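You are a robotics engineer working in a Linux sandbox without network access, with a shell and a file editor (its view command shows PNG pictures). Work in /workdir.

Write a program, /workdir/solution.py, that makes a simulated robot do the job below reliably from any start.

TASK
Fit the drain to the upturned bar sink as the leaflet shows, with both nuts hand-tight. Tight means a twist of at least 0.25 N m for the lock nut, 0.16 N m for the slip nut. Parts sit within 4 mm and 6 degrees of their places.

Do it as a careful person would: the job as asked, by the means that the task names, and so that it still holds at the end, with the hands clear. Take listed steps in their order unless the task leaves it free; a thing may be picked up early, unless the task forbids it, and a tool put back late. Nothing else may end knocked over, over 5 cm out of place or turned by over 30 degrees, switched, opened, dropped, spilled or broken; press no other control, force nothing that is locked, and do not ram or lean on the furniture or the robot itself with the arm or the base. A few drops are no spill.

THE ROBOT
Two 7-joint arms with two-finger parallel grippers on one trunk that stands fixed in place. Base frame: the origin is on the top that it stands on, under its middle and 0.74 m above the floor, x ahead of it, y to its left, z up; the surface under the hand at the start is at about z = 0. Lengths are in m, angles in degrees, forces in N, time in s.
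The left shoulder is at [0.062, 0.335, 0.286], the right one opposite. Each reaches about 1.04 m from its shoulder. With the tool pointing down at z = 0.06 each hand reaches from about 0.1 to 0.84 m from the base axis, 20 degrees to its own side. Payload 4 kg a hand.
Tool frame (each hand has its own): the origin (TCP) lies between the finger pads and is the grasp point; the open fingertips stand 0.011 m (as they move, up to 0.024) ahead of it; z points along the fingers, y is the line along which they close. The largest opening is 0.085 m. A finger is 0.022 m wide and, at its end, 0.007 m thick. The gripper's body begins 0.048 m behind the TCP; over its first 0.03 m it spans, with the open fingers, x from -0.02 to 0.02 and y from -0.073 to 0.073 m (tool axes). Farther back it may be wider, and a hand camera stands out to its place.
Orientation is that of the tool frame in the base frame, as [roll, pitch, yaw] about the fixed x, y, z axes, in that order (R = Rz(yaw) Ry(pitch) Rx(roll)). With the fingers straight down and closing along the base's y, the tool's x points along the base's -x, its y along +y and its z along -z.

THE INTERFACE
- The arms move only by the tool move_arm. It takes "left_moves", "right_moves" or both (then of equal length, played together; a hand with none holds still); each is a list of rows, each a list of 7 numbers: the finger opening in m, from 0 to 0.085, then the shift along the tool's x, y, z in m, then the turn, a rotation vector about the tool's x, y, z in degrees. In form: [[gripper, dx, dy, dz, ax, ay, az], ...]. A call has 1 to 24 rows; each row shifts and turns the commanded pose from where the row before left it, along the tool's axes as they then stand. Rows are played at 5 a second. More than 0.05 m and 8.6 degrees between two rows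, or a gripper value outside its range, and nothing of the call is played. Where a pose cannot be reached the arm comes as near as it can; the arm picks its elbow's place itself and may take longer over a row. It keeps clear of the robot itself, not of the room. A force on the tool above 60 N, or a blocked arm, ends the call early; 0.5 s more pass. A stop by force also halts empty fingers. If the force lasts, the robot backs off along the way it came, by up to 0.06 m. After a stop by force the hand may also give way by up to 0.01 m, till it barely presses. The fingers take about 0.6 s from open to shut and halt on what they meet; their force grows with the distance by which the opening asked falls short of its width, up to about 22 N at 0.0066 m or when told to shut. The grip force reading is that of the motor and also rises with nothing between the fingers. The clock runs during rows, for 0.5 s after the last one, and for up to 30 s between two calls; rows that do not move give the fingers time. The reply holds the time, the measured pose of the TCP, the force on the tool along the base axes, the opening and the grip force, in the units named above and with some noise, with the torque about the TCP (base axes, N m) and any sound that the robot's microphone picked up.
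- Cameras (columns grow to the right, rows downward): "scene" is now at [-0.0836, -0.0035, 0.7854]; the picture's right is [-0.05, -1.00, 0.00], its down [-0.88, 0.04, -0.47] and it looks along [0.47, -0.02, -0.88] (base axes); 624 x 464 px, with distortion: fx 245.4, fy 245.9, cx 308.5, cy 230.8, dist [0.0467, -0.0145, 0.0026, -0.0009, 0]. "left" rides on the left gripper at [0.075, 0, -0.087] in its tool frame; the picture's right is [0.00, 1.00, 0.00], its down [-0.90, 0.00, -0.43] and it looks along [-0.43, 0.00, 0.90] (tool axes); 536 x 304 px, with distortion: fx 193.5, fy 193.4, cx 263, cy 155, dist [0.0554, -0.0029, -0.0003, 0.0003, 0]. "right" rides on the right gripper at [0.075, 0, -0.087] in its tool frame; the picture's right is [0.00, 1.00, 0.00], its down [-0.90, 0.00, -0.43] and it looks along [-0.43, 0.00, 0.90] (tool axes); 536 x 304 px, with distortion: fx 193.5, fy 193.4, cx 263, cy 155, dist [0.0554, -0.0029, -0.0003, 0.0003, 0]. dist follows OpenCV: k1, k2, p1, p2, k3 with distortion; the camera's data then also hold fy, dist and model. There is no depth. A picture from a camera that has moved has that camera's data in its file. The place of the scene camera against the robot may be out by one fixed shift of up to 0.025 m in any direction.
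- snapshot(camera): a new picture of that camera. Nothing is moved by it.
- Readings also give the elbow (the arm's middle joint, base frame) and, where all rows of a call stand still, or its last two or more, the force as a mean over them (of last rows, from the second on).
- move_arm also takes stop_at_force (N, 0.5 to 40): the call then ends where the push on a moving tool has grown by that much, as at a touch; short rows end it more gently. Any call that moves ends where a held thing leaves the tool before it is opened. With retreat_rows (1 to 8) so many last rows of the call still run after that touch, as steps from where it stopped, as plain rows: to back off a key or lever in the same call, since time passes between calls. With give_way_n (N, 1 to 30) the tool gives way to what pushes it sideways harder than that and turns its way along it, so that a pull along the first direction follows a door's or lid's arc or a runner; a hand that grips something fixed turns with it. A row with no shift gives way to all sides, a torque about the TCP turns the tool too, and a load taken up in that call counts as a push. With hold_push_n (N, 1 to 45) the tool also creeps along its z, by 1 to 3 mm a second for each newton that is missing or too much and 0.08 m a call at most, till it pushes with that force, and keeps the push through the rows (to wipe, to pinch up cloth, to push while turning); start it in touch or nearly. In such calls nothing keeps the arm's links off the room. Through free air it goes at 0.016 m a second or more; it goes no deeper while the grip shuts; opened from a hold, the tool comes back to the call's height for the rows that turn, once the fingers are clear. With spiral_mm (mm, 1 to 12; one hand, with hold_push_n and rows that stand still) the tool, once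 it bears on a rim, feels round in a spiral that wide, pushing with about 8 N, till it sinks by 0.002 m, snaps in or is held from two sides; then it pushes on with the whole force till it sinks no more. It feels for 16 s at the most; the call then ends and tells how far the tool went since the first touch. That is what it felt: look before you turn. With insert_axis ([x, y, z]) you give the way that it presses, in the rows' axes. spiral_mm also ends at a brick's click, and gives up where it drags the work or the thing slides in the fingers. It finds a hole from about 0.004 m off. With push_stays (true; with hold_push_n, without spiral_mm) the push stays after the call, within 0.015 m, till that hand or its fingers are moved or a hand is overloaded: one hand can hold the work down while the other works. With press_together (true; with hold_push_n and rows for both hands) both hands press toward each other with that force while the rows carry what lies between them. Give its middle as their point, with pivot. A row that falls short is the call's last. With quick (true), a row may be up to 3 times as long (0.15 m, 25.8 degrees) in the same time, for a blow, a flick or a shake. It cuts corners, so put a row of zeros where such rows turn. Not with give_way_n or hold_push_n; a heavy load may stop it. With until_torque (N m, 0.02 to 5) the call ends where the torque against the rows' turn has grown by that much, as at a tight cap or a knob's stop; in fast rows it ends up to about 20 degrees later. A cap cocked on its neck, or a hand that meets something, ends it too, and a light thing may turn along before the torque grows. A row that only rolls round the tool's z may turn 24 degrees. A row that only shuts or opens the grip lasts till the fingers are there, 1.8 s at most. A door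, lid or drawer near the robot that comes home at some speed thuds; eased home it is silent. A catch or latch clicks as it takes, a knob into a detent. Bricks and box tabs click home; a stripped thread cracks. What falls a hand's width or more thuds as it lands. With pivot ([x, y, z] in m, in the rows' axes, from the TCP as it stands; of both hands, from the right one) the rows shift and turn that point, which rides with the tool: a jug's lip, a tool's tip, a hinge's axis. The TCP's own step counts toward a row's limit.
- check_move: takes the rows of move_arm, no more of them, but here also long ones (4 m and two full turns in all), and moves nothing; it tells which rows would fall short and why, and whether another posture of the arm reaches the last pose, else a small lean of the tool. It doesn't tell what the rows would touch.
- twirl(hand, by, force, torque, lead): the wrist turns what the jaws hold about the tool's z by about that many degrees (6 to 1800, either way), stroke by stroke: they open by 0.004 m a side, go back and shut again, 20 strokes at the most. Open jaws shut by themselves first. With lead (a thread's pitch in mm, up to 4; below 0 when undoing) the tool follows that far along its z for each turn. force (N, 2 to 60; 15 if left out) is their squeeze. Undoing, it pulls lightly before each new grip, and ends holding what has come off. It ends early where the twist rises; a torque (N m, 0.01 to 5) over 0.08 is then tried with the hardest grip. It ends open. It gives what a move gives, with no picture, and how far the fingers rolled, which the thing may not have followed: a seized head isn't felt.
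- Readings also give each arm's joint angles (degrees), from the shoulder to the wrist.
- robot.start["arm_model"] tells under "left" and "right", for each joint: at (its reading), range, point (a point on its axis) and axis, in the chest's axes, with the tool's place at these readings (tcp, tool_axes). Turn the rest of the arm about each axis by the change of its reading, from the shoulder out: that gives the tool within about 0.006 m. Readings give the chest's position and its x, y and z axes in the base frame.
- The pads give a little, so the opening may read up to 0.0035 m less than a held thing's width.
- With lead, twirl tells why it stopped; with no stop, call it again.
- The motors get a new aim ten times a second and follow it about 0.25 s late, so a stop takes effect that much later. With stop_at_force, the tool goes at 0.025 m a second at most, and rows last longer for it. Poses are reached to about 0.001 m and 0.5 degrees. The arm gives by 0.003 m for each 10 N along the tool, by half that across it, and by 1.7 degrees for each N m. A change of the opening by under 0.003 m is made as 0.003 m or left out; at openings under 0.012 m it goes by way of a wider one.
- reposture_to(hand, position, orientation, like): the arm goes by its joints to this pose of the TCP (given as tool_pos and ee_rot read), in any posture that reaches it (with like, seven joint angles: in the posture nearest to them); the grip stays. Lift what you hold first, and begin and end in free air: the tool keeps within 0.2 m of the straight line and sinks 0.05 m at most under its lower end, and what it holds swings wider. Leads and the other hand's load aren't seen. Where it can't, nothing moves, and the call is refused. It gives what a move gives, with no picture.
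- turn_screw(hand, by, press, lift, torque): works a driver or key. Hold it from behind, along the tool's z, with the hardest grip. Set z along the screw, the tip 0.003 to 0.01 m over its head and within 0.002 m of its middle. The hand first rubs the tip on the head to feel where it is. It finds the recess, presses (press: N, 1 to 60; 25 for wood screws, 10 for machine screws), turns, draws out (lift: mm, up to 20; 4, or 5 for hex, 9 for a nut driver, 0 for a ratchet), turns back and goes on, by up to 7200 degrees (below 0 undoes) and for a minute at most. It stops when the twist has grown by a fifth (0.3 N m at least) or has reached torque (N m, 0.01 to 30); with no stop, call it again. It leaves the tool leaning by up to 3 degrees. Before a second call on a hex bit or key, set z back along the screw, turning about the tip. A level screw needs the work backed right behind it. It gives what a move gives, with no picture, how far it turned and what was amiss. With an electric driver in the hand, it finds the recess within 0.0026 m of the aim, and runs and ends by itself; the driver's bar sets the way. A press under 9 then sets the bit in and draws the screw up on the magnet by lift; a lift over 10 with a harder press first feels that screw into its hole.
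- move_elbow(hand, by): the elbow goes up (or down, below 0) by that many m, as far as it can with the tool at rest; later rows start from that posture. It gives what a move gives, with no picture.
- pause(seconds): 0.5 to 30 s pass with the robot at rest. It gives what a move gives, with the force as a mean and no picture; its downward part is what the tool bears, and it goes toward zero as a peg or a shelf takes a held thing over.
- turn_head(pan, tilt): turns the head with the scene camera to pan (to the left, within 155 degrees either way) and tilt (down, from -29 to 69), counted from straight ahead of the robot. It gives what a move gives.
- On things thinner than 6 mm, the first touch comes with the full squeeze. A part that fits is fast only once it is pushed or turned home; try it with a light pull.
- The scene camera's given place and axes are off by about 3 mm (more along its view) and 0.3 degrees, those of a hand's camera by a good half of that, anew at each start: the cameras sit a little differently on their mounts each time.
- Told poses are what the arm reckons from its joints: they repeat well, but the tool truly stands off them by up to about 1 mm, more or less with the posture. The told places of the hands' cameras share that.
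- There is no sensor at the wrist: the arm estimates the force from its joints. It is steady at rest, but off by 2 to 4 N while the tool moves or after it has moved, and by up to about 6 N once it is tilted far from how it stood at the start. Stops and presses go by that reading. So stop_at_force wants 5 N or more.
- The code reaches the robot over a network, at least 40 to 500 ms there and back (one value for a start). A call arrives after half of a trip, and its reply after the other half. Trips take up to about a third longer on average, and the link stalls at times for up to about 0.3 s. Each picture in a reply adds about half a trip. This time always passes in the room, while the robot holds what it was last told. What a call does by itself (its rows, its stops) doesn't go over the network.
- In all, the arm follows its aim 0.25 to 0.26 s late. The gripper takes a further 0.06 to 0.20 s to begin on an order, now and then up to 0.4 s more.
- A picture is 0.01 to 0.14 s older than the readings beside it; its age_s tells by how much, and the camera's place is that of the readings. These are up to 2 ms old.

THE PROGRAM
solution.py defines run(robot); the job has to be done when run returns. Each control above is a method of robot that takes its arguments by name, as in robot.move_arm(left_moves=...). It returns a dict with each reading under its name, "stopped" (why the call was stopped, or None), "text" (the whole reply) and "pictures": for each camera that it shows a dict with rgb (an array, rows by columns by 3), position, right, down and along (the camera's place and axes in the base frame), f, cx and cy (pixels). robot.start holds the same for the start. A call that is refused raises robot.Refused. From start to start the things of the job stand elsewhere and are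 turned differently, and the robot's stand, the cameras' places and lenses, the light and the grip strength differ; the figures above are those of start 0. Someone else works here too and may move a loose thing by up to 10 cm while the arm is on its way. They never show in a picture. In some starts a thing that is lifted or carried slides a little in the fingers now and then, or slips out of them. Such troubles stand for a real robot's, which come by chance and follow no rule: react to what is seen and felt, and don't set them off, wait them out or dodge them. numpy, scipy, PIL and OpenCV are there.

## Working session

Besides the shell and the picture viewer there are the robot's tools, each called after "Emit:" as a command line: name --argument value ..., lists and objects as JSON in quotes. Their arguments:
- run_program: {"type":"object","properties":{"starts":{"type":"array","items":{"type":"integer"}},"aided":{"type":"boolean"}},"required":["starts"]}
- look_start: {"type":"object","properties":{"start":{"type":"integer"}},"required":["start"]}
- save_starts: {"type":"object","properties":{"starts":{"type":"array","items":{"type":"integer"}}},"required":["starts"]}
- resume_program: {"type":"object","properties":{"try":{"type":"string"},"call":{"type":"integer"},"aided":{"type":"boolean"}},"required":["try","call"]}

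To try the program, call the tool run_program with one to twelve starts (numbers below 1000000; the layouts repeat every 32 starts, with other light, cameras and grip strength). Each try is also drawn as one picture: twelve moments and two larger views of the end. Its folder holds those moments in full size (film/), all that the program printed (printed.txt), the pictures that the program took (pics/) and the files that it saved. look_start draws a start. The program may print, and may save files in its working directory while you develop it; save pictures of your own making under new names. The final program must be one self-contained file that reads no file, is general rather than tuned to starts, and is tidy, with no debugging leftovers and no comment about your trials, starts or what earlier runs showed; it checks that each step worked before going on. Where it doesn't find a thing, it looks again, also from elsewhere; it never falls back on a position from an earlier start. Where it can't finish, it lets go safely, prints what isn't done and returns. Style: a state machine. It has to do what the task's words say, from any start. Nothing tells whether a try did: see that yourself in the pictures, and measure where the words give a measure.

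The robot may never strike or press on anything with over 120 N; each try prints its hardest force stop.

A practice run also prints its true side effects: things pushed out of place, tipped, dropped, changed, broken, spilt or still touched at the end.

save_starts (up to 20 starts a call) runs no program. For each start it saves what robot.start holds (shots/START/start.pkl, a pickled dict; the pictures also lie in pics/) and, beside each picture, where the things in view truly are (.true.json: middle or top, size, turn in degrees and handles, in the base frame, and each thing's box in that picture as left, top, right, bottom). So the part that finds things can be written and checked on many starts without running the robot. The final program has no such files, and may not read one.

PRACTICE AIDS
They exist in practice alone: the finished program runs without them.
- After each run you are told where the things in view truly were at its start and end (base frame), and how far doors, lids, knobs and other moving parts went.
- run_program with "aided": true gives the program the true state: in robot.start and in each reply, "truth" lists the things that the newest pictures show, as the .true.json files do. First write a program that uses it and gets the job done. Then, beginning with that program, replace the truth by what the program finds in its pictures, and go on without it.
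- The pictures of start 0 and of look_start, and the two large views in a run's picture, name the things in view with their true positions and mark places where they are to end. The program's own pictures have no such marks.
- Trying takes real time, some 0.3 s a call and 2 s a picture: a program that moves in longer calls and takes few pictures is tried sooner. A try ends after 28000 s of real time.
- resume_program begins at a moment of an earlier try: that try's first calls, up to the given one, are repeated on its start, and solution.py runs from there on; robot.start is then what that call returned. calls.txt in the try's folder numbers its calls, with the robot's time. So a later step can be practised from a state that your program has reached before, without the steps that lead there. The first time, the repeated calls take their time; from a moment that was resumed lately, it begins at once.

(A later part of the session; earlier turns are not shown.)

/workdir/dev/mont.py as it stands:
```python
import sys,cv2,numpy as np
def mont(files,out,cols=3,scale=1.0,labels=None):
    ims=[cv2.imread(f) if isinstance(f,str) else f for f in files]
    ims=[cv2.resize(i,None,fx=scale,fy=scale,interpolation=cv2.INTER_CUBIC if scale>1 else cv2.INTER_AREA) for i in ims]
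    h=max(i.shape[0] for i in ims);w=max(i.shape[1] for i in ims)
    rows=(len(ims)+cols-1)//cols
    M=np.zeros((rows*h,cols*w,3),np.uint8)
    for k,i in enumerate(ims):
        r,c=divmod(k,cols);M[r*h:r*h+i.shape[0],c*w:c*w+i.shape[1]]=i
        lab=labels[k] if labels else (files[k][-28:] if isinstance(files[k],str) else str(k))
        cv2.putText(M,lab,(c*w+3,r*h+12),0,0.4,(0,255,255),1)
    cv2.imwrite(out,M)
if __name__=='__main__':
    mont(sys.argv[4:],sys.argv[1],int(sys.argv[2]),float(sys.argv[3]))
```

View /workdir/dev/m.png

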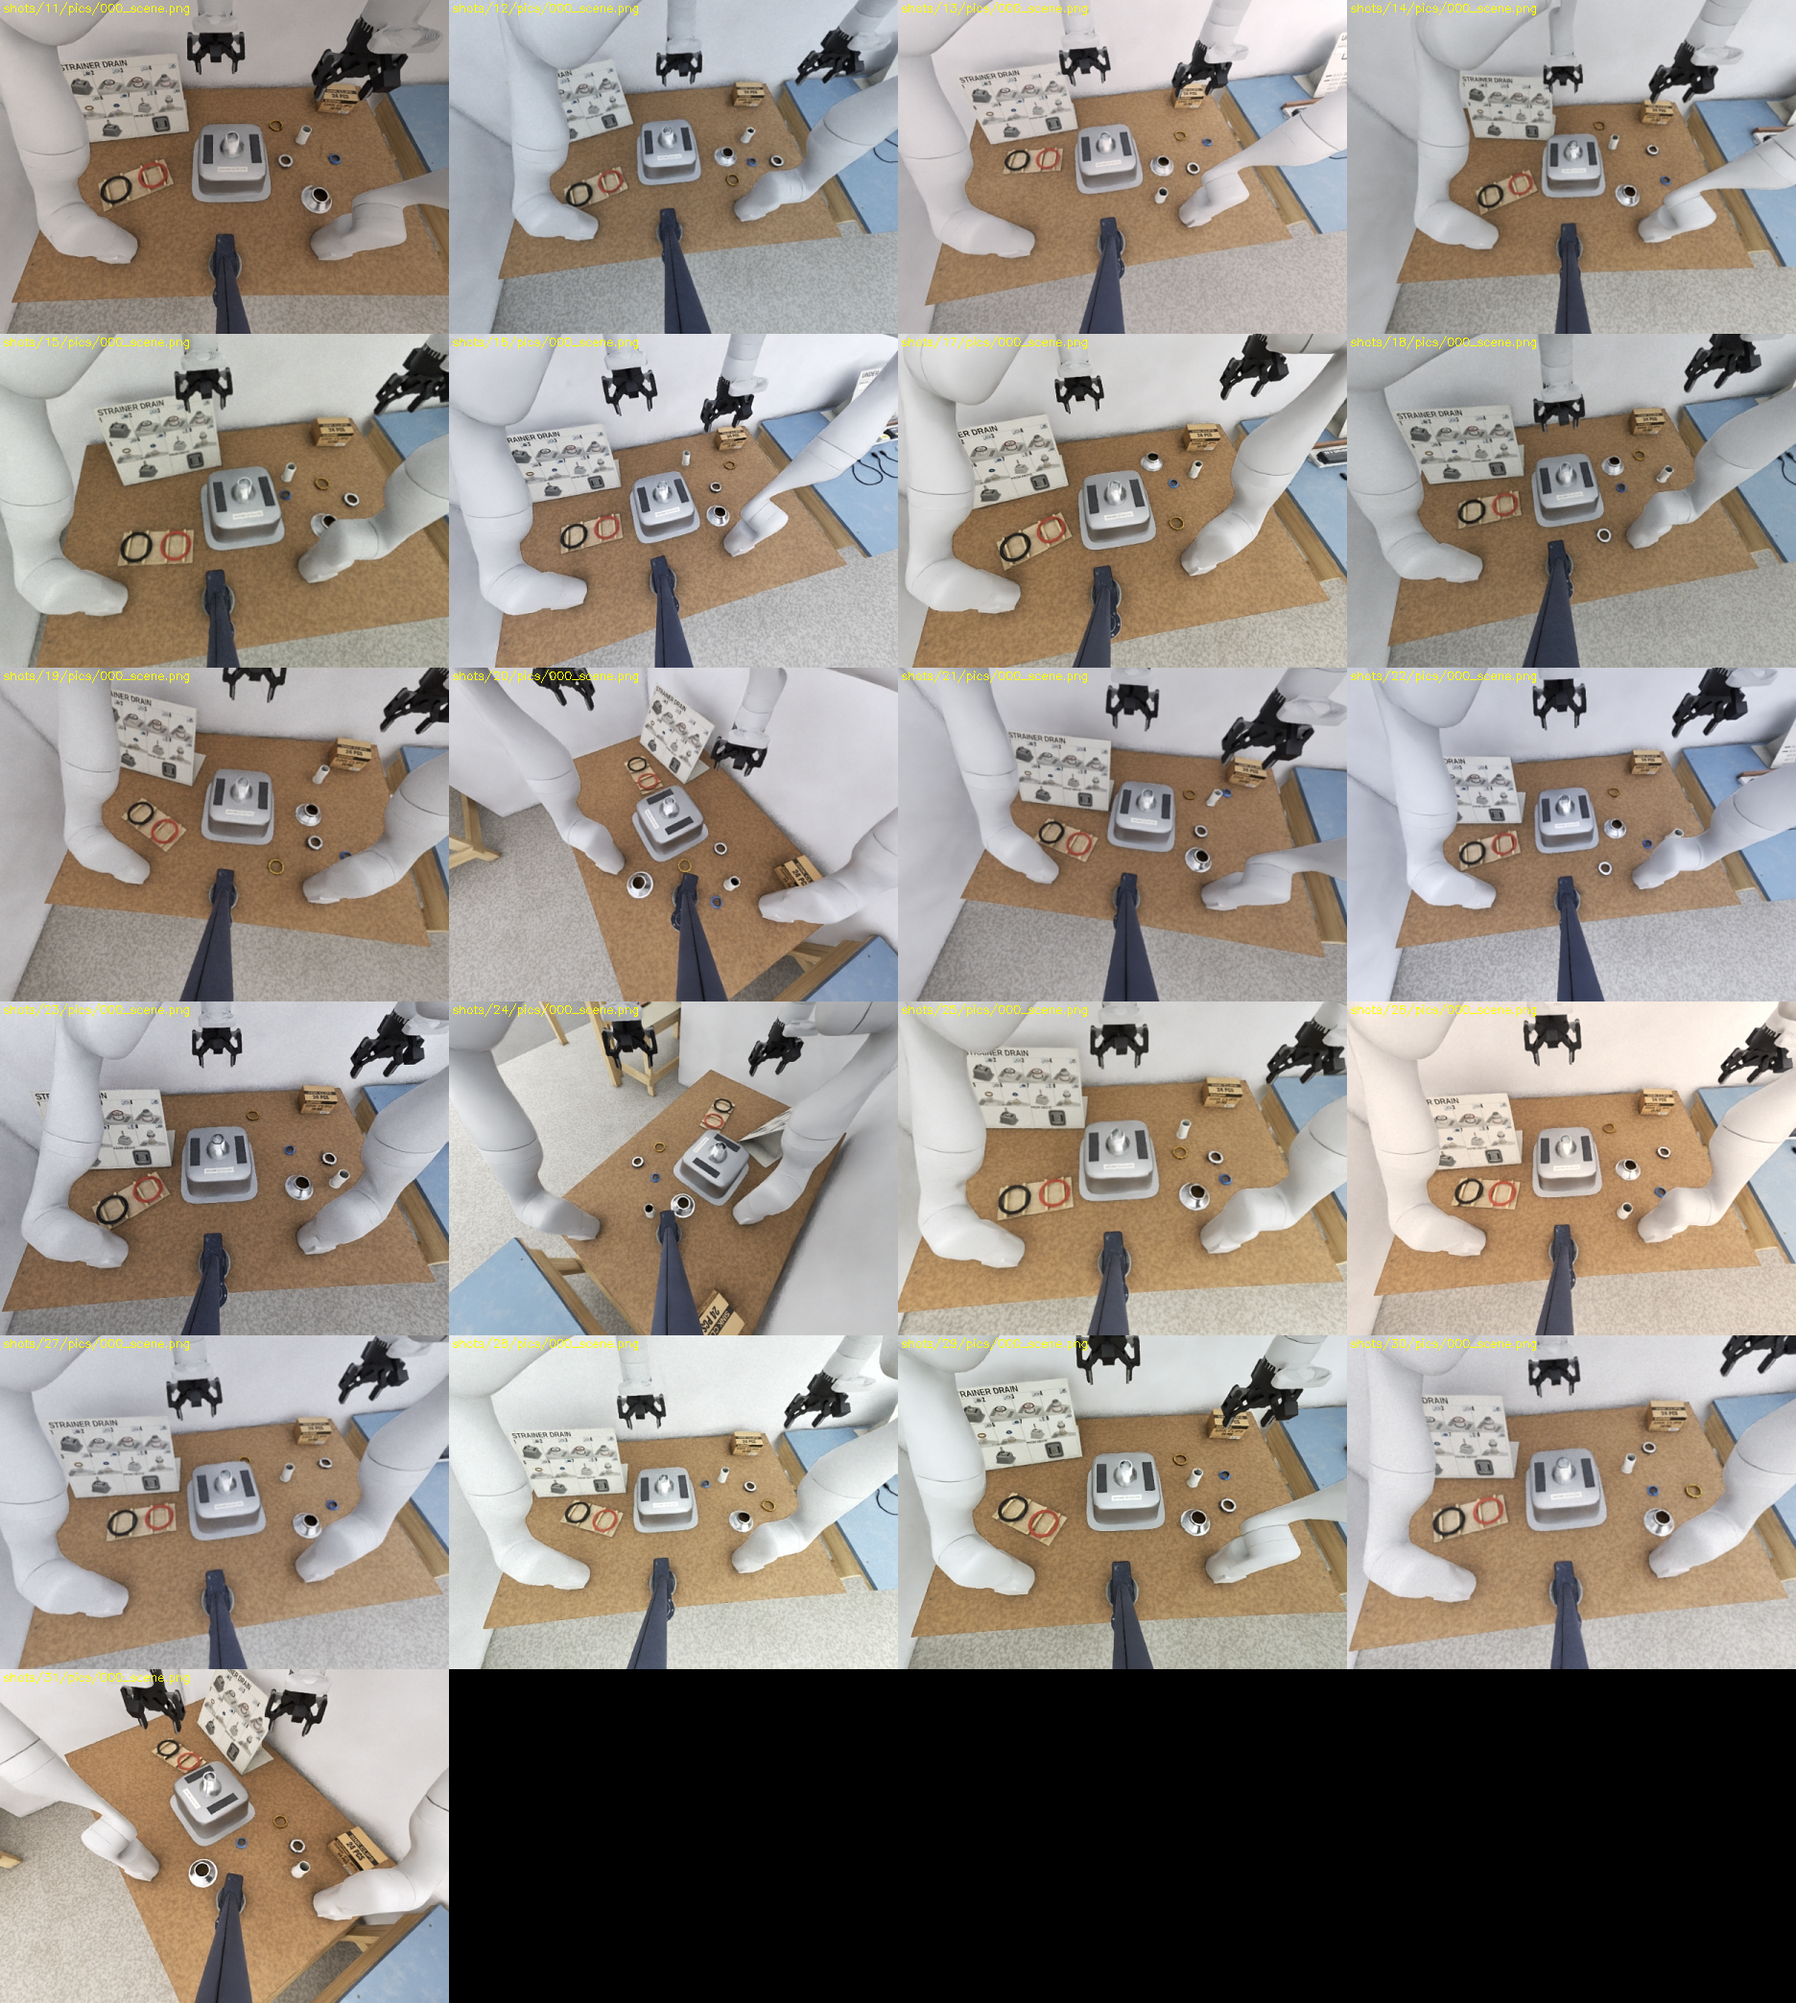

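```bash
cd /workdir; cat > dev/lib0.py <<'E'
import numpy as np, os, sys, pickle
from scipy.spatial.transform import Rotation as Rot
def down(yaw): # tool x heading = yaw
    return Rot.from_euler('xyz',[180,0,yaw],degrees=True).as_matrix()
class Bot:
    def __init__(s,robot):
        s.r=robot; s.last=robot.start
        s.g={h:min(0.085,s.last[h+'_opening']) for h in('left','right')}
    def pose(s,h):
        return np.array(s.last[h+'_tool_pos']),Rot.from_euler('xyz',s.last[h+'_ee_rot'],degrees=True).as_matrix()
    def call(s,name,**k):
        r=getattr(s.r,name)(**k)
        if 'left_tool_pos' in r: s.last=r
        return r
    def rows(s,h,p,R,g,step=0.04,ang=8,n=1):
        p0,R0=s.pose(h)
        rv=Rot.from_matrix(R0.T@R).as_rotvec()
        n=max(n,int(np.ceil(max(np.linalg.norm(p-p0)/step,np.degrees(np.linalg.norm(rv))/ang))))
        out=[];Rc=R0
        for i in range(n):
            out.append([g,*(Rc.T@(p-p0)/n),*np.degrees(rv/n)])
            Rc=Rc@Rot.from_rotvec(rv/n).as_matrix()
        return [[float(v) for v in r] for r in out]
    def go(s,h,p,R=None,g=None,step=0.04,ang=8,n=1,**k):
        if R is None:R=s.pose(h)[1]
        if g is None:g=s.g[h]
        s.g[h]=g
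        rows=s.rows(h,np.array(p,float),R,g,step,ang,n)
        for i in range(0,len(rows),24):
            r=s.call('move_arm',**{h+'_moves':rows[i:i+24]},**k)
            if r['stopped']:break
        print('go',h,np.round(p,4),'->',r[h+'_tool_pos'],r[h+'_ee_rot'],'F',r[h+'_wrist_force'],'open',r[h+'_opening'],r[h+'_grasp_force'],'t',r['clock'],r['stopped'],list(r['pictures']))
        return r
    def cam_to(s,h,target,dist,R,**k):
        al=R@np.array([-0.4307,0,0.9025]); c=np.array(target)-dist*al
        return s.go(h,c-R@np.array([0.075,0,-0.087]),R,**k)
E
cat dev/lib0.py > solution.py; cat >> solution.py <<'E'
def run(robot):
    print(os.getcwd(), os.listdir('.'))
    print([m for m in dir(robot) if not m.startswith('_')])
    b=Bot(robot)
    print(robot.start.get('truth'))
    R=Rot.from_euler('y',-35,degrees=True).as_matrix()@down(180)
    r=b.go('left',[0.33,0.1,0.40],down(180),g=0.085)
    print(r['text'])
    r=b.go('left',[0.28,0.365,0.33],R)
    b.cam_to('left',[0.48,0.365,0.15],0.27,R); r=b.call('snapshot',camera='left'); print(r['text'])
    for y in (0.5,0.41,0.32,0.23):
        b.cam_to('left',[0.495,y,0.18],0.17,R); b.call('snapshot',camera='left')
    for y in (0.23,0.32,0.41,0.5):
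        b.cam_to('left',[0.45,y,0.10],0.17,R); b.call('snapshot',camera='left')
    b.go('left',[0.28,0.365,0.33],R)
E
```

```text
(no output)
```

Emit:
run_program --starts '[0]' --aided true

```text
start 0: the program ran to its end; ended at 28 s after 21 calls; force stops 0; side effects: none; picture: runs/004_start0/film.png
truly, at the start (base frame, m): rubber gasket middle [0.282, 0.372, 0.02], turned -98.0 degrees; friction ring middle [0.262, 0.237, 0.019], turned -98.0 degrees; lock shell middle [0.301, -0.322, 0.021], turned -14.0 degrees; tailpiece washer middle [0.188, -0.421, 0.006], turned -9.0 degrees; flanged tailpiece middle [0.102, -0.212, 0.038], turned -66.0 degrees; lock nut middle [0.64, -0.148, 0.005], turned 97.0 degrees; slip nut middle [0.559, -0.33, 0.008], turned 98.0 degrees; bar sink middle [0.36, -0.03, 0.097], turned -90.0 degrees; drain leaflet middle [0.484, 0.365, 0.133], turned -87.0 degrees
truly, at the end (base frame, m): rubber gasket middle [0.282, 0.372, 0.02], turned -98.0 degrees; friction ring middle [0.262, 0.237, 0.019], turned -98.0 degrees; lock shell middle [0.301, -0.322, 0.021], turned -14.0 degrees; tailpiece washer middle [0.188, -0.421, 0.006], turned -9.0 degrees; flanged tailpiece middle [0.102, -0.212, 0.038], turned -66.0 degrees; lock nut middle [0.64, -0.148, 0.005], turned 97.0 degrees; slip nut middle [0.559, -0.33, 0.008], turned 98.0 degrees; drain leaflet middle [0.484, 0.365, 0.133], turned -87.0 degrees; seal rest middle [0.272, 0.304, 0.009], turned -98.0 degrees; bar sink middle [0.36, -0.03, 0.097], turned -90.0 degrees
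]}, {'name': 'drain leaflet', 'centre': [0.484, 0.365, 0.133], 'size': [0.42, 0.193, 0.265], 'yaw': -87.0, 'tilt': 0, 'foot_top_z': [0.0, 0.265]}]
go left [0.33 0.1  0.4 ] -> [0.3299, 0.1, 0.4005] [-179.9, 0.1, 180.0] F [-2.1, 0.2, -0.3] open 0.0851 0.0 t 1.6 None []
clock: 1.6
left_tool_pos: [0.3299, 0.1, 0.4005]
left_ee_rot: [-179.9, 0.1, 180.0]
left_wrist_force: [-2.1, 0.2, -0.3]
left_moment: [0.16, -0.35, -0.05]
left_opening: 0.0851
left_grasp_force: 0.0
left_joint angles: [21.2, 6.4, -21.9, 83.1, 2.4, 90.8, 137.1]
left_elbow: [0.1031, 0.3192, 0.7041]
right_tool_pos: [0.2949, -0.2342, 0.4366]
right_ee_rot: [-180.0, 0.0, -180.0]
right_wrist_force: [-0.1, 0.0, 0.0]
right_moment: [0.01, -0.01, 0.01]
right_opening: 0.0851
right_grasp_force: 0.1
right_joint angles: [71.6, -12.1, 37.4, 90.9, 7.4, 98.6, 146.3]
right_elbow: [0.0401, -0.412, 0.6978]
left joints allow a turn about the tool's z of: [40.0, -310.0]
chest position: [-0.0001, 0.0001, 0.2859]
chest axes: [[1.0, 0.0001, 0.0], [-0.0001, 1.0, 0.0], [0.0, 0.0, 1.0]]
head pan, tilt: [-2.7, 61.7]
go left [0.28  0.365 0.33 ] -> [0.2798, 0.3649, 0.3299] [-179.8, 34.9, 179.8] F [0.3, 1.1, 2.0] open 0.0851 0.2 t 3.8 None []
go left [0.3563 0.365  0.2547] -> [0.3563, 0.3668, 0.2548] [179.7, 34.8, 179.9] F [-1.2, 0.4, 0.9] open 0.0851 0.0 t 5.1 None []
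taken
go left [0.4584 0.5    0.2354] -> [0.4587, 0.4998, 0.2358] [-179.7, 35.3, -179.6] F [-1.4, -2.3, 1.6] open 0.0851 0.0 t 7.1 None []
go left [0.4584 0.41   0.2354] -> [0.4577, 0.4094, 0.2353] [179.6, 34.8, 180.0] F [-0.8, 2.1, -0.8] open 0.0851 0.1 t 8.7 None []
go left [0.4584 0.32   0.2354] -> [0.4583, 0.3213, 0.2366] [180.0, 35.2, 179.9] F [-1.3, 1.6, -0.9] open 0.0851 0.0 t 11.0 None []
go left [0.4584 0.23   0.2354] -> [0.458, 0.2294, 0.2351] [179.8, 35.2, 179.9] F [-2.3, 1.2, -0.5] open 0.0851 0.1 t 12.5 None []
go left [0.4134 0.23   0.1554] -> [0.4134, 0.2307, 0.1553] [-180.0, 34.7, 179.9] F [-2.9, -0.4, -1.2] open 0.0851 0.1 t 18.7 None []
go left [0.4134 0.32   0.1554] -> [0.414, 0.2427, 0.1566] [180.0, 34.3, 179.8] F [-2.1, 0.2, -1.9] open 0.0851 0.1 t 21.2 None []
go left [0.4134 0.41   0.1554] -> [0.415, 0.2524, 0.1569] [180.0, 34.3, 179.8] F [-3.1, -1.0, -0.1] open 0.0851 0.0 t 23.2 None []
go left [0.4134 0.5    0.1554] -> [0.4166, 0.2636, 0.1578] [180.0, 33.8, -179.7] F [-3.1, -0.8, -2.4] open 0.0851 0.1 t 24.3 None []
go left [0.28  0.365 0.33 ] -> [0.28, 0.3656, 0.3299] [-179.8, 35.2, 179.7] F [-0.8, -1.8, 0.2] open 0.0851 0.2 t 28.1 None []
```

```bash
cd /workdir; ls -R runs/004_start0 | head -60; head -c 1500 runs/004_start0/printed.txt; cat runs/004_start0/calls.txt | cut -c1-200
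```

```text
runs/004_start0:
calls.txt
film
film.png
pics
printed.txt
solution.py

runs/004_start0/film:
00_0s.png
01_0s.png
02_5s.png
03_5s.png
04_11s.png
05_11s.png
06_19s.png
07_19s.png
08_24s.png
09_24s.png
10_28s.png
11_28s.png

runs/004_start0/pics:
000_left.json
000_left.png
000_right.json
000_right.png
000_scene.json
000_scene.png
005_left.json
005_left.png
007_left.json
007_left.png
009_left.json
009_left.png
012_left.json
012_left.png
014_left.json
014_left.png
017_left.json
017_left.png
019_left.json
019_left.png
021_left.json
021_left.png
024_left.json
024_left.png
/workdir/runs/004_start0 ['.link', 'solution.py', 'printed.txt', 'pics']
['Refused', 'start']
[{'name': 'rubber gasket', 'centre': [0.282, 0.372, 0.02], 'size': [0.108, 0.108, 0.003], 'yaw': -98.0, 'tilt': 0, 'foot_top_z': [0.018, 0.021]}, {'name': 'friction ring', 'centre': [0.262, 0.237, 0.019], 'size': [0.108, 0.108, 0.002], 'yaw': -98.0, 'tilt': 0, 'foot_top_z': [0.018, 0.02]}, {'name': 'lock shell', 'centre': [0.301, -0.322, 0.021], 'size': [0.107, 0.107, 0.042], 'yaw': -14.0, 'tilt': 0, 'foot_top_z': [0.0, 0.042]}, {'name': 'tailpiece washer', 'centre': [0.188, -0.421, 0.006], 'size': [0.044, 0.044, 0.012], 'yaw': -9.0, 'tilt': 0, 'foot_top_z': [0.0, 0.012]}, {'name': 'flanged tailpiece', 'centre': [0.102, -0.212, 0.038], 'size': [0.044, 0.044, 0.076], 'yaw': -66.0, 'tilt': 0, 'foot_top_z': [0.0, 0.076]}, {'name': 'lock nut', 'centre': [0.64, -0.148, 0.005], 'size': [0.058, 0.058, 0.009], 'yaw': 97.0, 'tilt': 0, 'foot_top_z': [0.0, 0.009]}, {'name': 'slip nut', 'centre': [0.559, -0.33, 0.008], 'size': [0.058, 0.058, 0.015], 'yaw': 98.0, 'tilt': 0, 'foot_top_z': [0.0, 0.015]}, {'name': 'bar sink', 'centre': [0.36, -0.03, 0.097], 'size': [0.3, 0.3, 0.193], 'yaw': -90.0, 'tilt': 0, 'foot_top_z':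 [0.0, 0.193]}, {'name': 'drain leaflet', 'centre': [0.484, 0.365, 0.133], 'size': [0.42, 0.193, 0.265], 'yaw': -87.0, 'tilt': 0, 'foot_top_z': [0.0, 0.265]}]
go left [0.33 0.1  0.4 ] -> [0.3299, 0.1, 0.4005] [-179.9, 0.1, 180.0] F [-2.1, 0.2, -0.3] open 0.0851 0.0 t 1.6 None []
clo1 1.6 s move_arm
2 3.8 s move_arm
3 5.1 s move_arm
4 5.3 s snapshot
5 7.1 s move_arm
6 7.3 s snapshot
7 8.7 s move_arm
8 8.8 s snapshot
9 11.0 s move_arm
10 11.2 s snapshot
11 12.5 s move_arm
12 12.7 s snapshot
13 18.7 s move_arm
14 18.9 s snapshot
15 21.2 s move_arm
16 21.5 s snapshot
17 23.2 s move_arm
18 23.4 s snapshot
19 24.3 s move_arm
20 24.5 s snapshot
21 28.1 s move_arm
```

View /workdir/runs/004_start0/film.png

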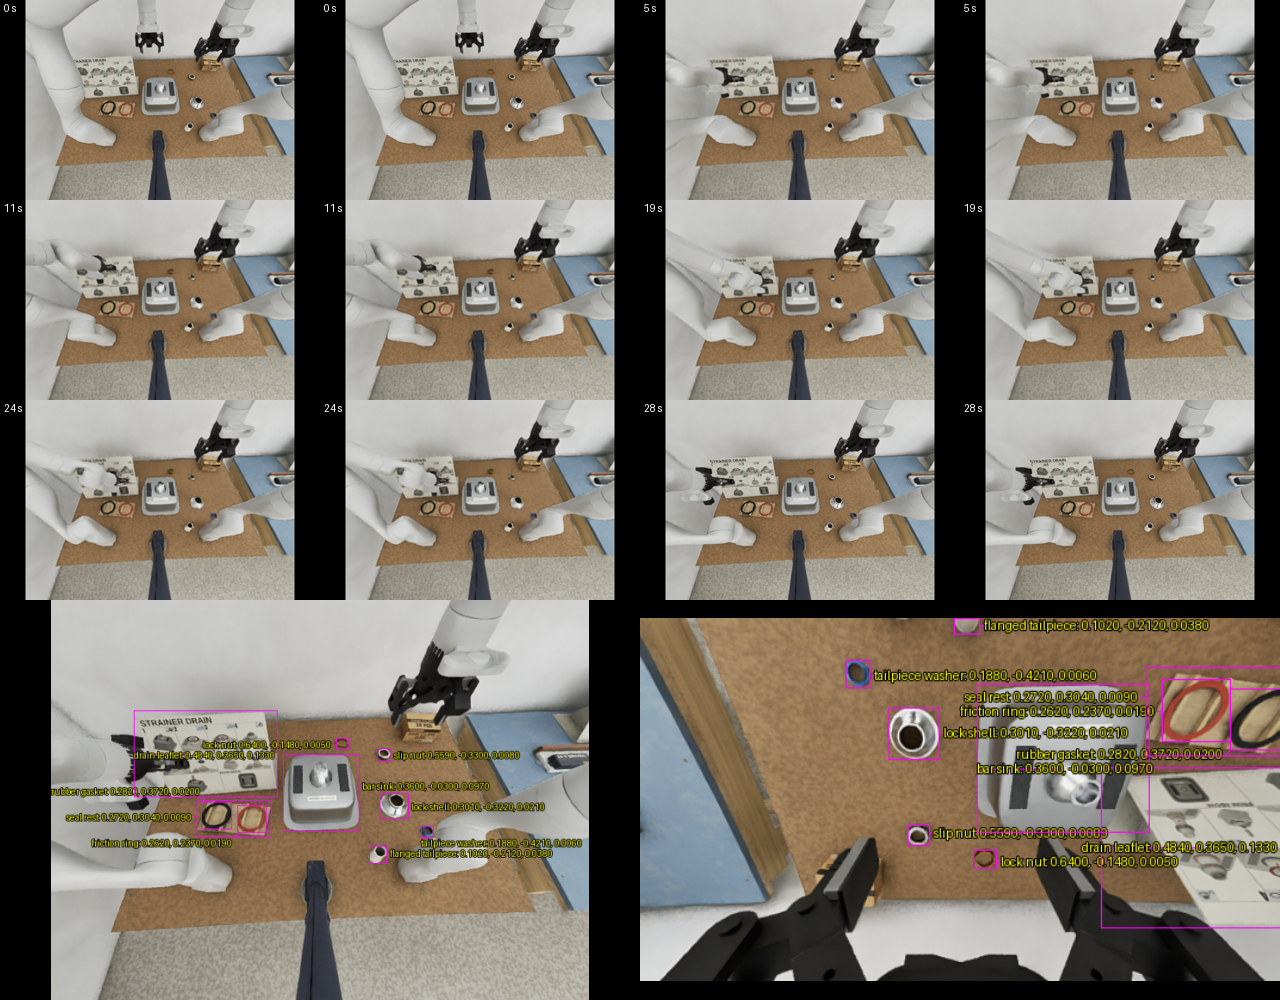

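```bash
cd /workdir; python3 - <<'E'
import cv2,sys
sys.path.insert(0,'dev')
from mont import mont
ims=[cv2.rotate(cv2.imread(f'runs/004_start0/pics/{n:03d}_left.png'),cv2.ROTATE_180) for n in (5,7,9,12,14,17)]
mont(ims,'dev/m.png',2,1.8)
E
```

```text
(no output)
```

View /workdir/dev/m.png

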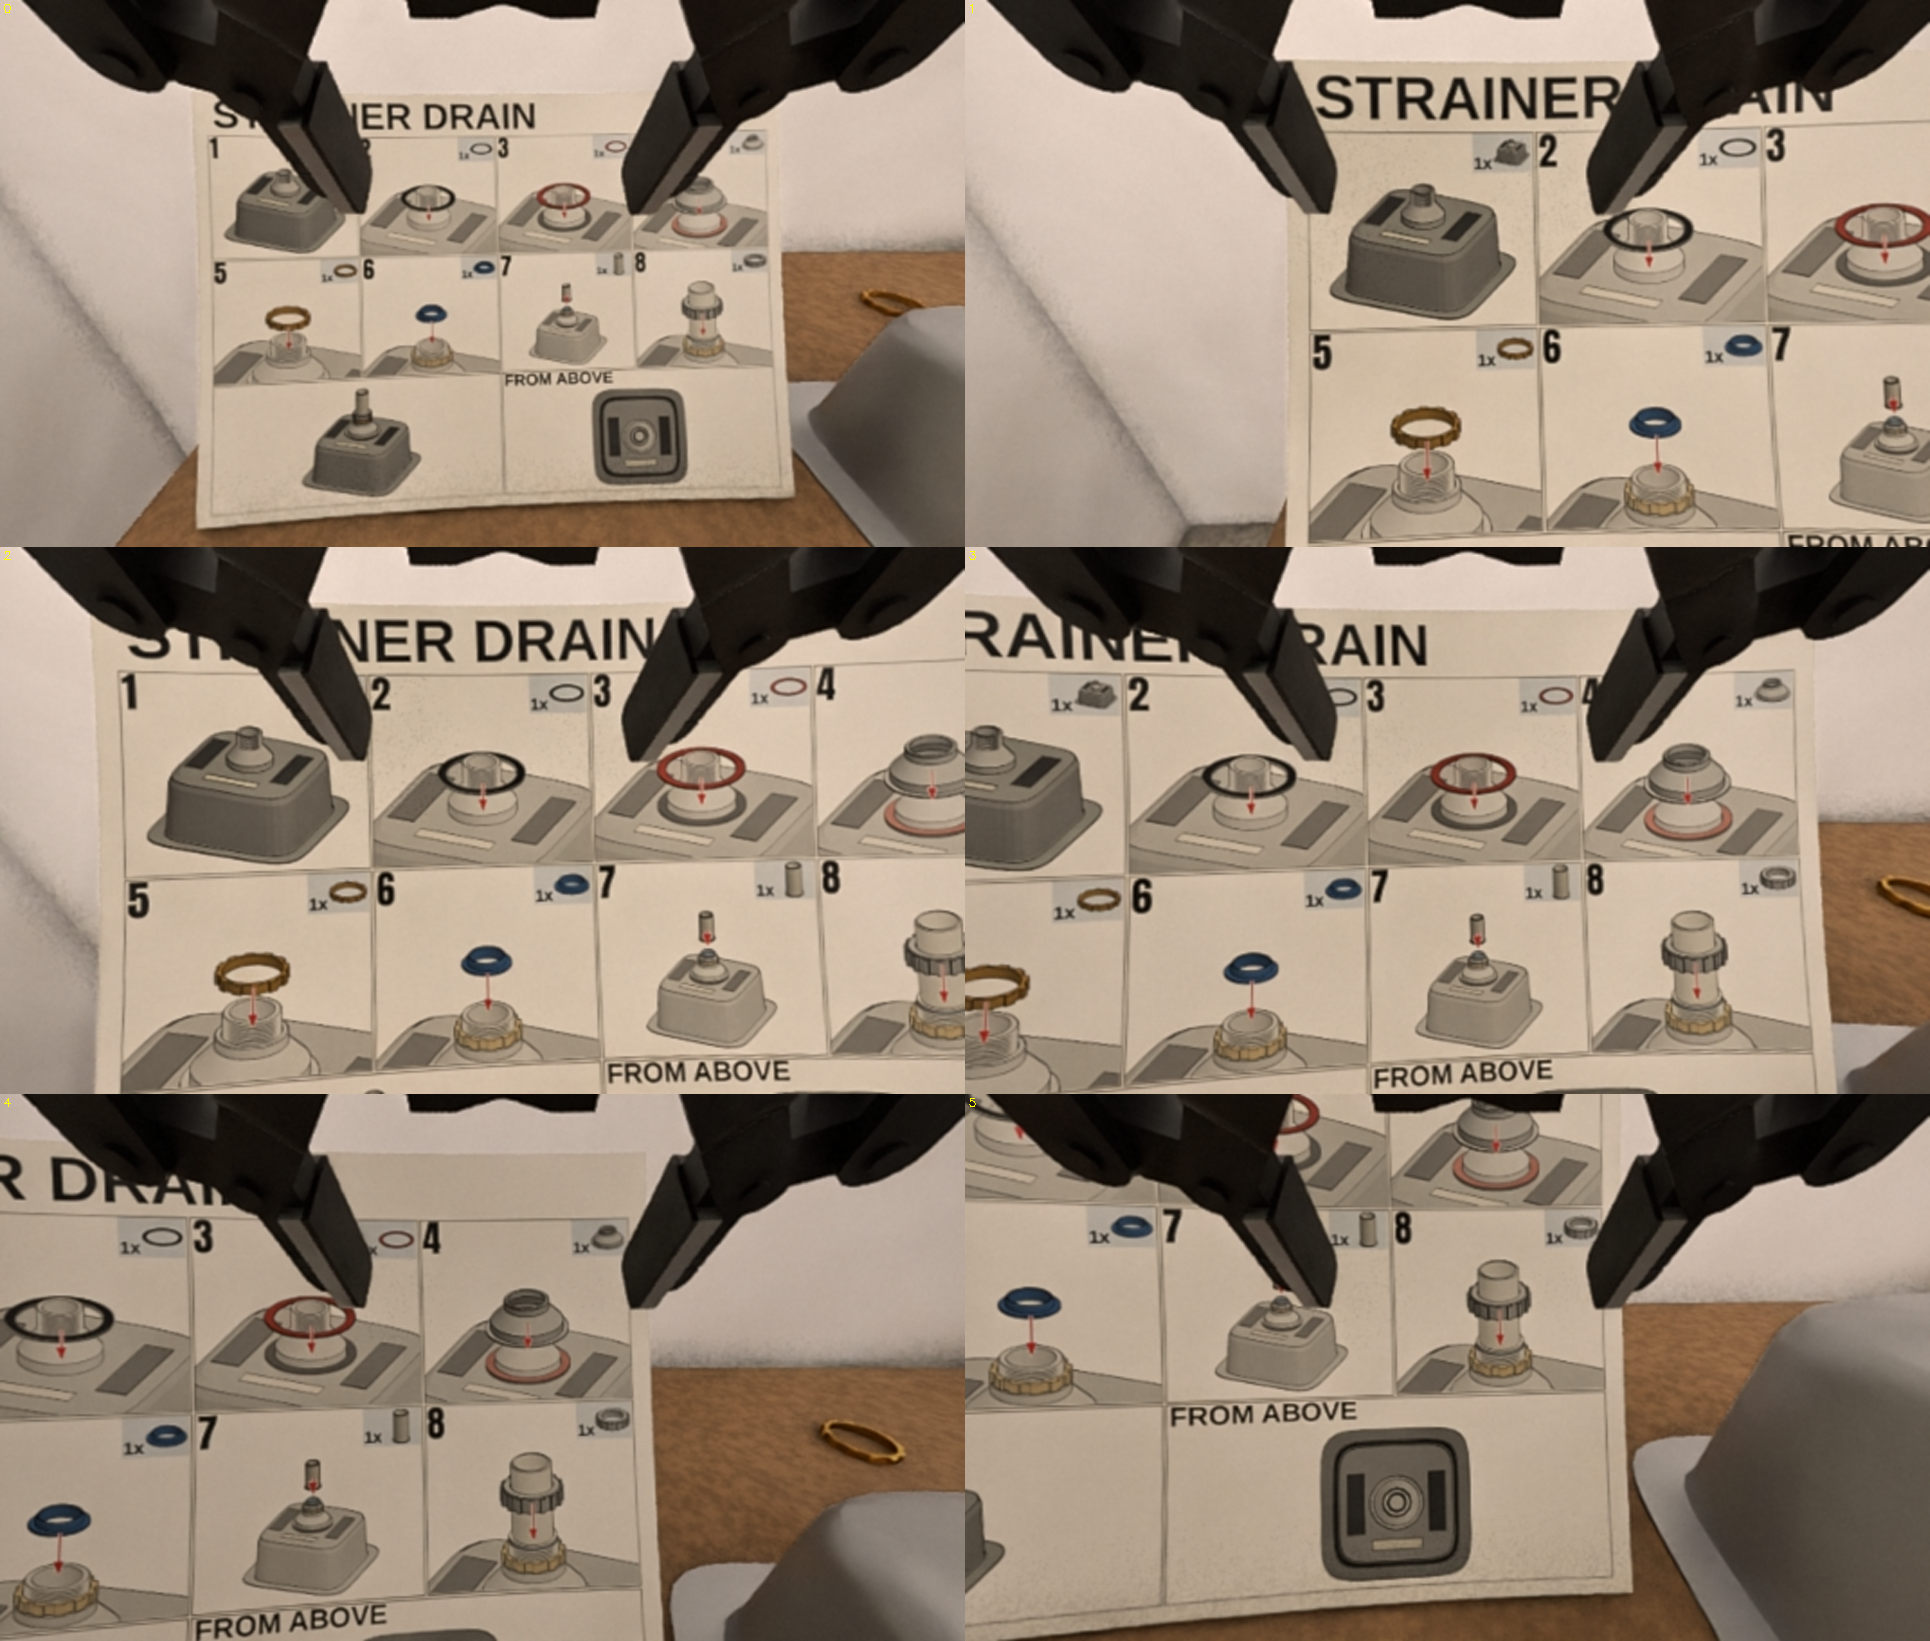

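```bash
cd /workdir; cat dev/lib0.py > solution.py; cat >> solution.py <<'E'
def run(robot):
    b=Bot(robot)
    T={t['name']:np.array(t['centre']) for t in robot.start['truth']}
    tilt=lambda a,yaw=180: down(yaw)@Rot.from_euler('y',a,degrees=True).as_matrix()
    # strainer
    top=np.array([0.36,-0.03,0.18])
    b.cam_to('left',top,0.19,tilt(0),g=0.085); b.call('snapshot',camera='left')
    b.cam_to('left',top,0.16,tilt(25)); b.call('snapshot',camera='left')
    b.go('left',[0.3,0.2,0.3],tilt(0))
    for n in ('friction ring','rubber gasket'):
        b.cam_to('left',T[n],0.19,tilt(0)); b.call('snapshot',camera='left')
    b.cam_to('left',(T['friction ring']+T['rubber gasket'])/2,0.22,tilt(25)); b.call('snapshot',camera='left')
    b.go('left',[0.3,0.3,0.3],tilt(0))
    for n in ('lock shell','slip nut','lock nut','tailpiece washer','flanged tailpiece'):
        p=T[n]
        b.go('right',[*b.pose('right')[0][:2],0.3],tilt(0),g=0.085)
        b.go('right',[p[0],p[1],0.3],tilt(0),g=0.085)
        b.cam_to('right',p,0.145+p[2],tilt(0)); b.call('snapshot',camera='right')
        b.cam_to('right',p,0.145+p[2],tilt(25)); b.call('snapshot',camera='right')
    b.go('right',[*b.pose('right')[0][:2],0.3],tilt(0),g=0.085)
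    # side view of the strainer
    R=down(-90)@Rot.from_euler('y',-50,degrees=True).as_matrix()
    b.go('right',[0.36,-0.2,0.3],down(-90))
    b.cam_to('right',[0.36,-0.03,0.17],0.2,R); b.call('snapshot',camera='right')
    b.cam_to('right',[0.36,-0.03,0.17],0.16,R); b.call('snapshot',camera='right')
E
```

```text
(no output)
```

Emit:
run_program --starts '[0]' --aided true

```text
start 0: the program ran to its end; ended at 69 s after 48 calls; force stops 0; side effects: none; picture: runs/005_start0/film.png
truly, at the start (base frame, m): rubber gasket middle [0.282, 0.372, 0.02], turned -98.0 degrees; friction ring middle [0.262, 0.237, 0.019], turned -98.0 degrees; lock shell middle [0.301, -0.322, 0.021], turned -14.0 degrees; tailpiece washer middle [0.188, -0.421, 0.006], turned -9.0 degrees; flanged tailpiece middle [0.102, -0.212, 0.038], turned -66.0 degrees; lock nut middle [0.64, -0.148, 0.005], turned 97.0 degrees; slip nut middle [0.559, -0.33, 0.008], turned 98.0 degrees; bar sink middle [0.36, -0.03, 0.097], turned -90.0 degrees; drain leaflet middle [0.484, 0.365, 0.133], turned -87.0 degrees
truly, at the end (base frame, m): rubber gasket middle [0.282, 0.372, 0.02], turned -98.0 degrees; friction ring middle [0.262, 0.237, 0.019], turned -98.0 degrees; lock shell middle [0.301, -0.322, 0.021], turned -14.0 degrees; tailpiece washer middle [0.188, -0.421, 0.006], turned -9.0 degrees; flanged tailpiece middle [0.102, -0.212, 0.038], turned -66.0 degrees; bar sink middle [0.36, -0.03, 0.097], turned -90.0 degrees; drain leaflet middle [0.484, 0.365, 0.133], turned -87.0 degrees; seal rest middle [0.272, 0.304, 0.009], turned -98.0 degrees
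, 0.2, 179.8] F [-1.5, -0.1, 1.1] open 0.0851 0.0 t 28.2 None []
go right [ 0.5681 -0.33    0.0591] -> [0.5682, -0.3301, 0.0589] [179.9, 0.1, -179.8] F [-0.7, -0.5, 0.8] open 0.0851 0.0 t 30.4 None []
go right [ 0.5888 -0.33    0.0504] -> [0.5895, -0.3301, 0.0515] [-179.9, -25.1, 180.0] F [-0.2, -1.6, 0.6] open 0.0851 0.0 t 32.1 None []
go right [ 0.5895 -0.3301  0.3   ] -> [0.589, -0.3306, 0.3] [-179.9, 0.1, 180.0] F [-0.5, -0.4, 0.9] open 0.0851 0.0 t 34.6 None []
go right [ 0.64  -0.148  0.3  ] -> [0.6397, -0.1479, 0.2992] [-180.0, 0.0, 179.9] F [-2.6, -0.8, 0.2] open 0.0851 0.0 t 37.4 None []
go right [ 0.6504 -0.148   0.0534] -> [0.6502, -0.1477, 0.0535] [-179.9, -0.1, 179.9] F [-1.0, -0.3, 1.2] open 0.0851 0.2 t 39.4 None []
go right [ 0.6699 -0.148   0.0444] -> [0.6589, -0.1492, 0.0496] [179.8, -11.0, 180.0] F [-0.2, 0.5, 1.6] open 0.0851 0.0 t 41.1 None []
go right [ 0.6589 -0.1492  0.3   ] -> [0.6596, -0.1507, 0.2289] [179.6, -2.6, 179.4] F [-1.7, -0.2, 0.0] open 0.0851 0.1 t 43.2 None []
go right [ 0.188 -0.421  0.3  ] -> [0.2553, -0.3821, 0.2918] [-179.8, -0.6, -179.9] F [-0.5, -1.0, -0.7] open 0.0851 0.0 t 46.6 None []
go right [ 0.198  -0.421   0.0553] -> [0.221, -0.404, 0.1524] [180.0, -0.3, -180.0] F [-1.2, 0.3, 1.8] open 0.0851 0.0 t 49.4 None []
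go right [ 0.2179 -0.421   0.0464] -> [0.2182, -0.421, 0.0465] [-180.0, -25.1, 180.0] F [-0.7, -1.1, 1.2] open 0.0851 0.1 t 51.4 None []
go right [ 0.2182 -0.421   0.3   ] -> [0.2169, -0.4211, 0.3003] [-179.8, 0.5, 179.6] F [-1.2, -0.4, -1.1] open 0.0851 0.1 t 53.7 None []
go right [ 0.102 -0.212  0.3  ] -> [0.1016, -0.2128, 0.3008] [-179.9, -0.1, -179.7] F [0.1, -1.8, 0.2] open 0.0851 0.1 t 56.5 None []
go right [ 0.0982 -0.212   0.1162] -> [0.0992, -0.2123, 0.186] [179.8, -0.2, -179.9] F [-1.2, -0.3, 0.7] open 0.0851 0.1 t 58.5 None []
go right [ 0.1316 -0.212   0.1104] -> [0.1043, -0.2117, 0.1744] [179.7, -4.1, 180.0] F [-1.8, -0.2, 1.3] open 0.0851 0.1 t 60.3 None []
go right [ 0.1043 -0.2117  0.3   ] -> [0.1043, -0.2116, 0.1915] [179.7, -3.5, -180.0] F [-1.1, 0.5, -1.3] open 0.0851 0.2 t 61.4 None []
go right [ 0.36 -0.2   0.3 ] -> [0.3607, -0.1991, 0.2987] [179.8, 0.0, -90.1] F [-2.0, 0.3, -0.4] open 0.0851 0.1 t 65.6 None []
go right [ 0.36   -0.1088  0.2216] -> [0.3596, -0.109, 0.2227] [-179.6, 49.8, -89.4] F [0.9, -0.4, -0.2] open 0.0851 0.1 t 67.7 None []
go right [ 0.36   -0.0701  0.2116] -> [0.3591, -0.0698, 0.2109] [179.4, 50.1, -90.5] F [0.1, -1.5, 0.4] open 0.0851 0.0 t 69.1 None []
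```

```bash
cd /workdir; cat runs/005_start0/printed.txt | cut -c1-130 | head -12; ls runs/005_start0/pics/*.png | wc -l; F=$(ls runs/005_start0/pics/*.png | grep -v 000_); python3 dev/mont.py dev/m.png 3 1.2 $F
```

```text
go left [ 0.3532 -0.03    0.2645] -> [0.3527, -0.0299, 0.2644] [180.0, 0.1, 180.0] F [-2.4, 0.7, -0.1] open 0.0851 0.0 t 1.6 None 
go left [ 0.3898 -0.03    0.2294] -> [0.3903, -0.0302, 0.2296] [179.9, -25.3, 179.8] F [-2.9, -2.0, -0.5] open 0.0851 0.0 t 3.3 No
go left [0.3 0.2 0.3] -> [0.2982, 0.2006, 0.2988] [-179.6, 0.3, -179.7] F [1.6, 1.1, 0.4] open 0.0851 0.1 t 5.7 None []
go left [0.2552 0.237  0.1035] -> [0.2555, 0.2375, 0.1041] [179.4, -0.2, -179.9] F [-3.5, 1.4, 0.0] open 0.0851 0.0 t 7.7 None []
go left [0.2752 0.372  0.1045] -> [0.276, 0.3722, 0.1038] [-179.5, 0.4, 180.0] F [-1.5, -0.4, 0.7] open 0.0851 0.1 t 9.7 None []
go left [0.3012 0.3045 0.1289] -> [0.3006, 0.3039, 0.1286] [179.5, -25.2, -179.9] F [-2.2, 2.7, 0.2] open 0.0851 0.0 t 11.4 None [
go left [0.3 0.3 0.3] -> [0.2997, 0.3012, 0.3006] [180.0, 0.0, -180.0] F [-1.4, -0.8, 0.9] open 0.0851 0.0 t 14.4 None []
go right [ 0.2949 -0.2342  0.3   ] -> [0.2949, -0.2341, 0.3001] [-179.9, -0.1, 179.9] F [-0.7, -1.1, 1.0] open 0.0851 0.0 t 15.9 N
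go right [ 0.301 -0.322  0.3  ] -> [0.3011, -0.3225, 0.2994] [179.9, 0.0, -180.0] F [-2.1, 0.8, -0.1] open 0.0851 0.1 t 17.3 None 
go right [ 0.3045 -0.322   0.0838] -> [0.3047, -0.3213, 0.0842] [179.9, -0.1, -180.0] F [-2.5, -0.4, 1.2] open 0.0851 0.0 t 20.4 N
go right [ 0.3307 -0.322   0.0764] -> [0.3312, -0.3218, 0.077] [180.0, -24.5, 179.8] F [-1.4, -1.8, 1.7] open 0.0851 0.1 t 22.1 No
go right [ 0.3312 -0.3218  0.3   ] -> [0.3323, -0.3216, 0.2999] [-179.7, -0.5, -179.7] F [-2.4, -0.4, -0.9] open 0.0851 0.0 t 25.5
20
```

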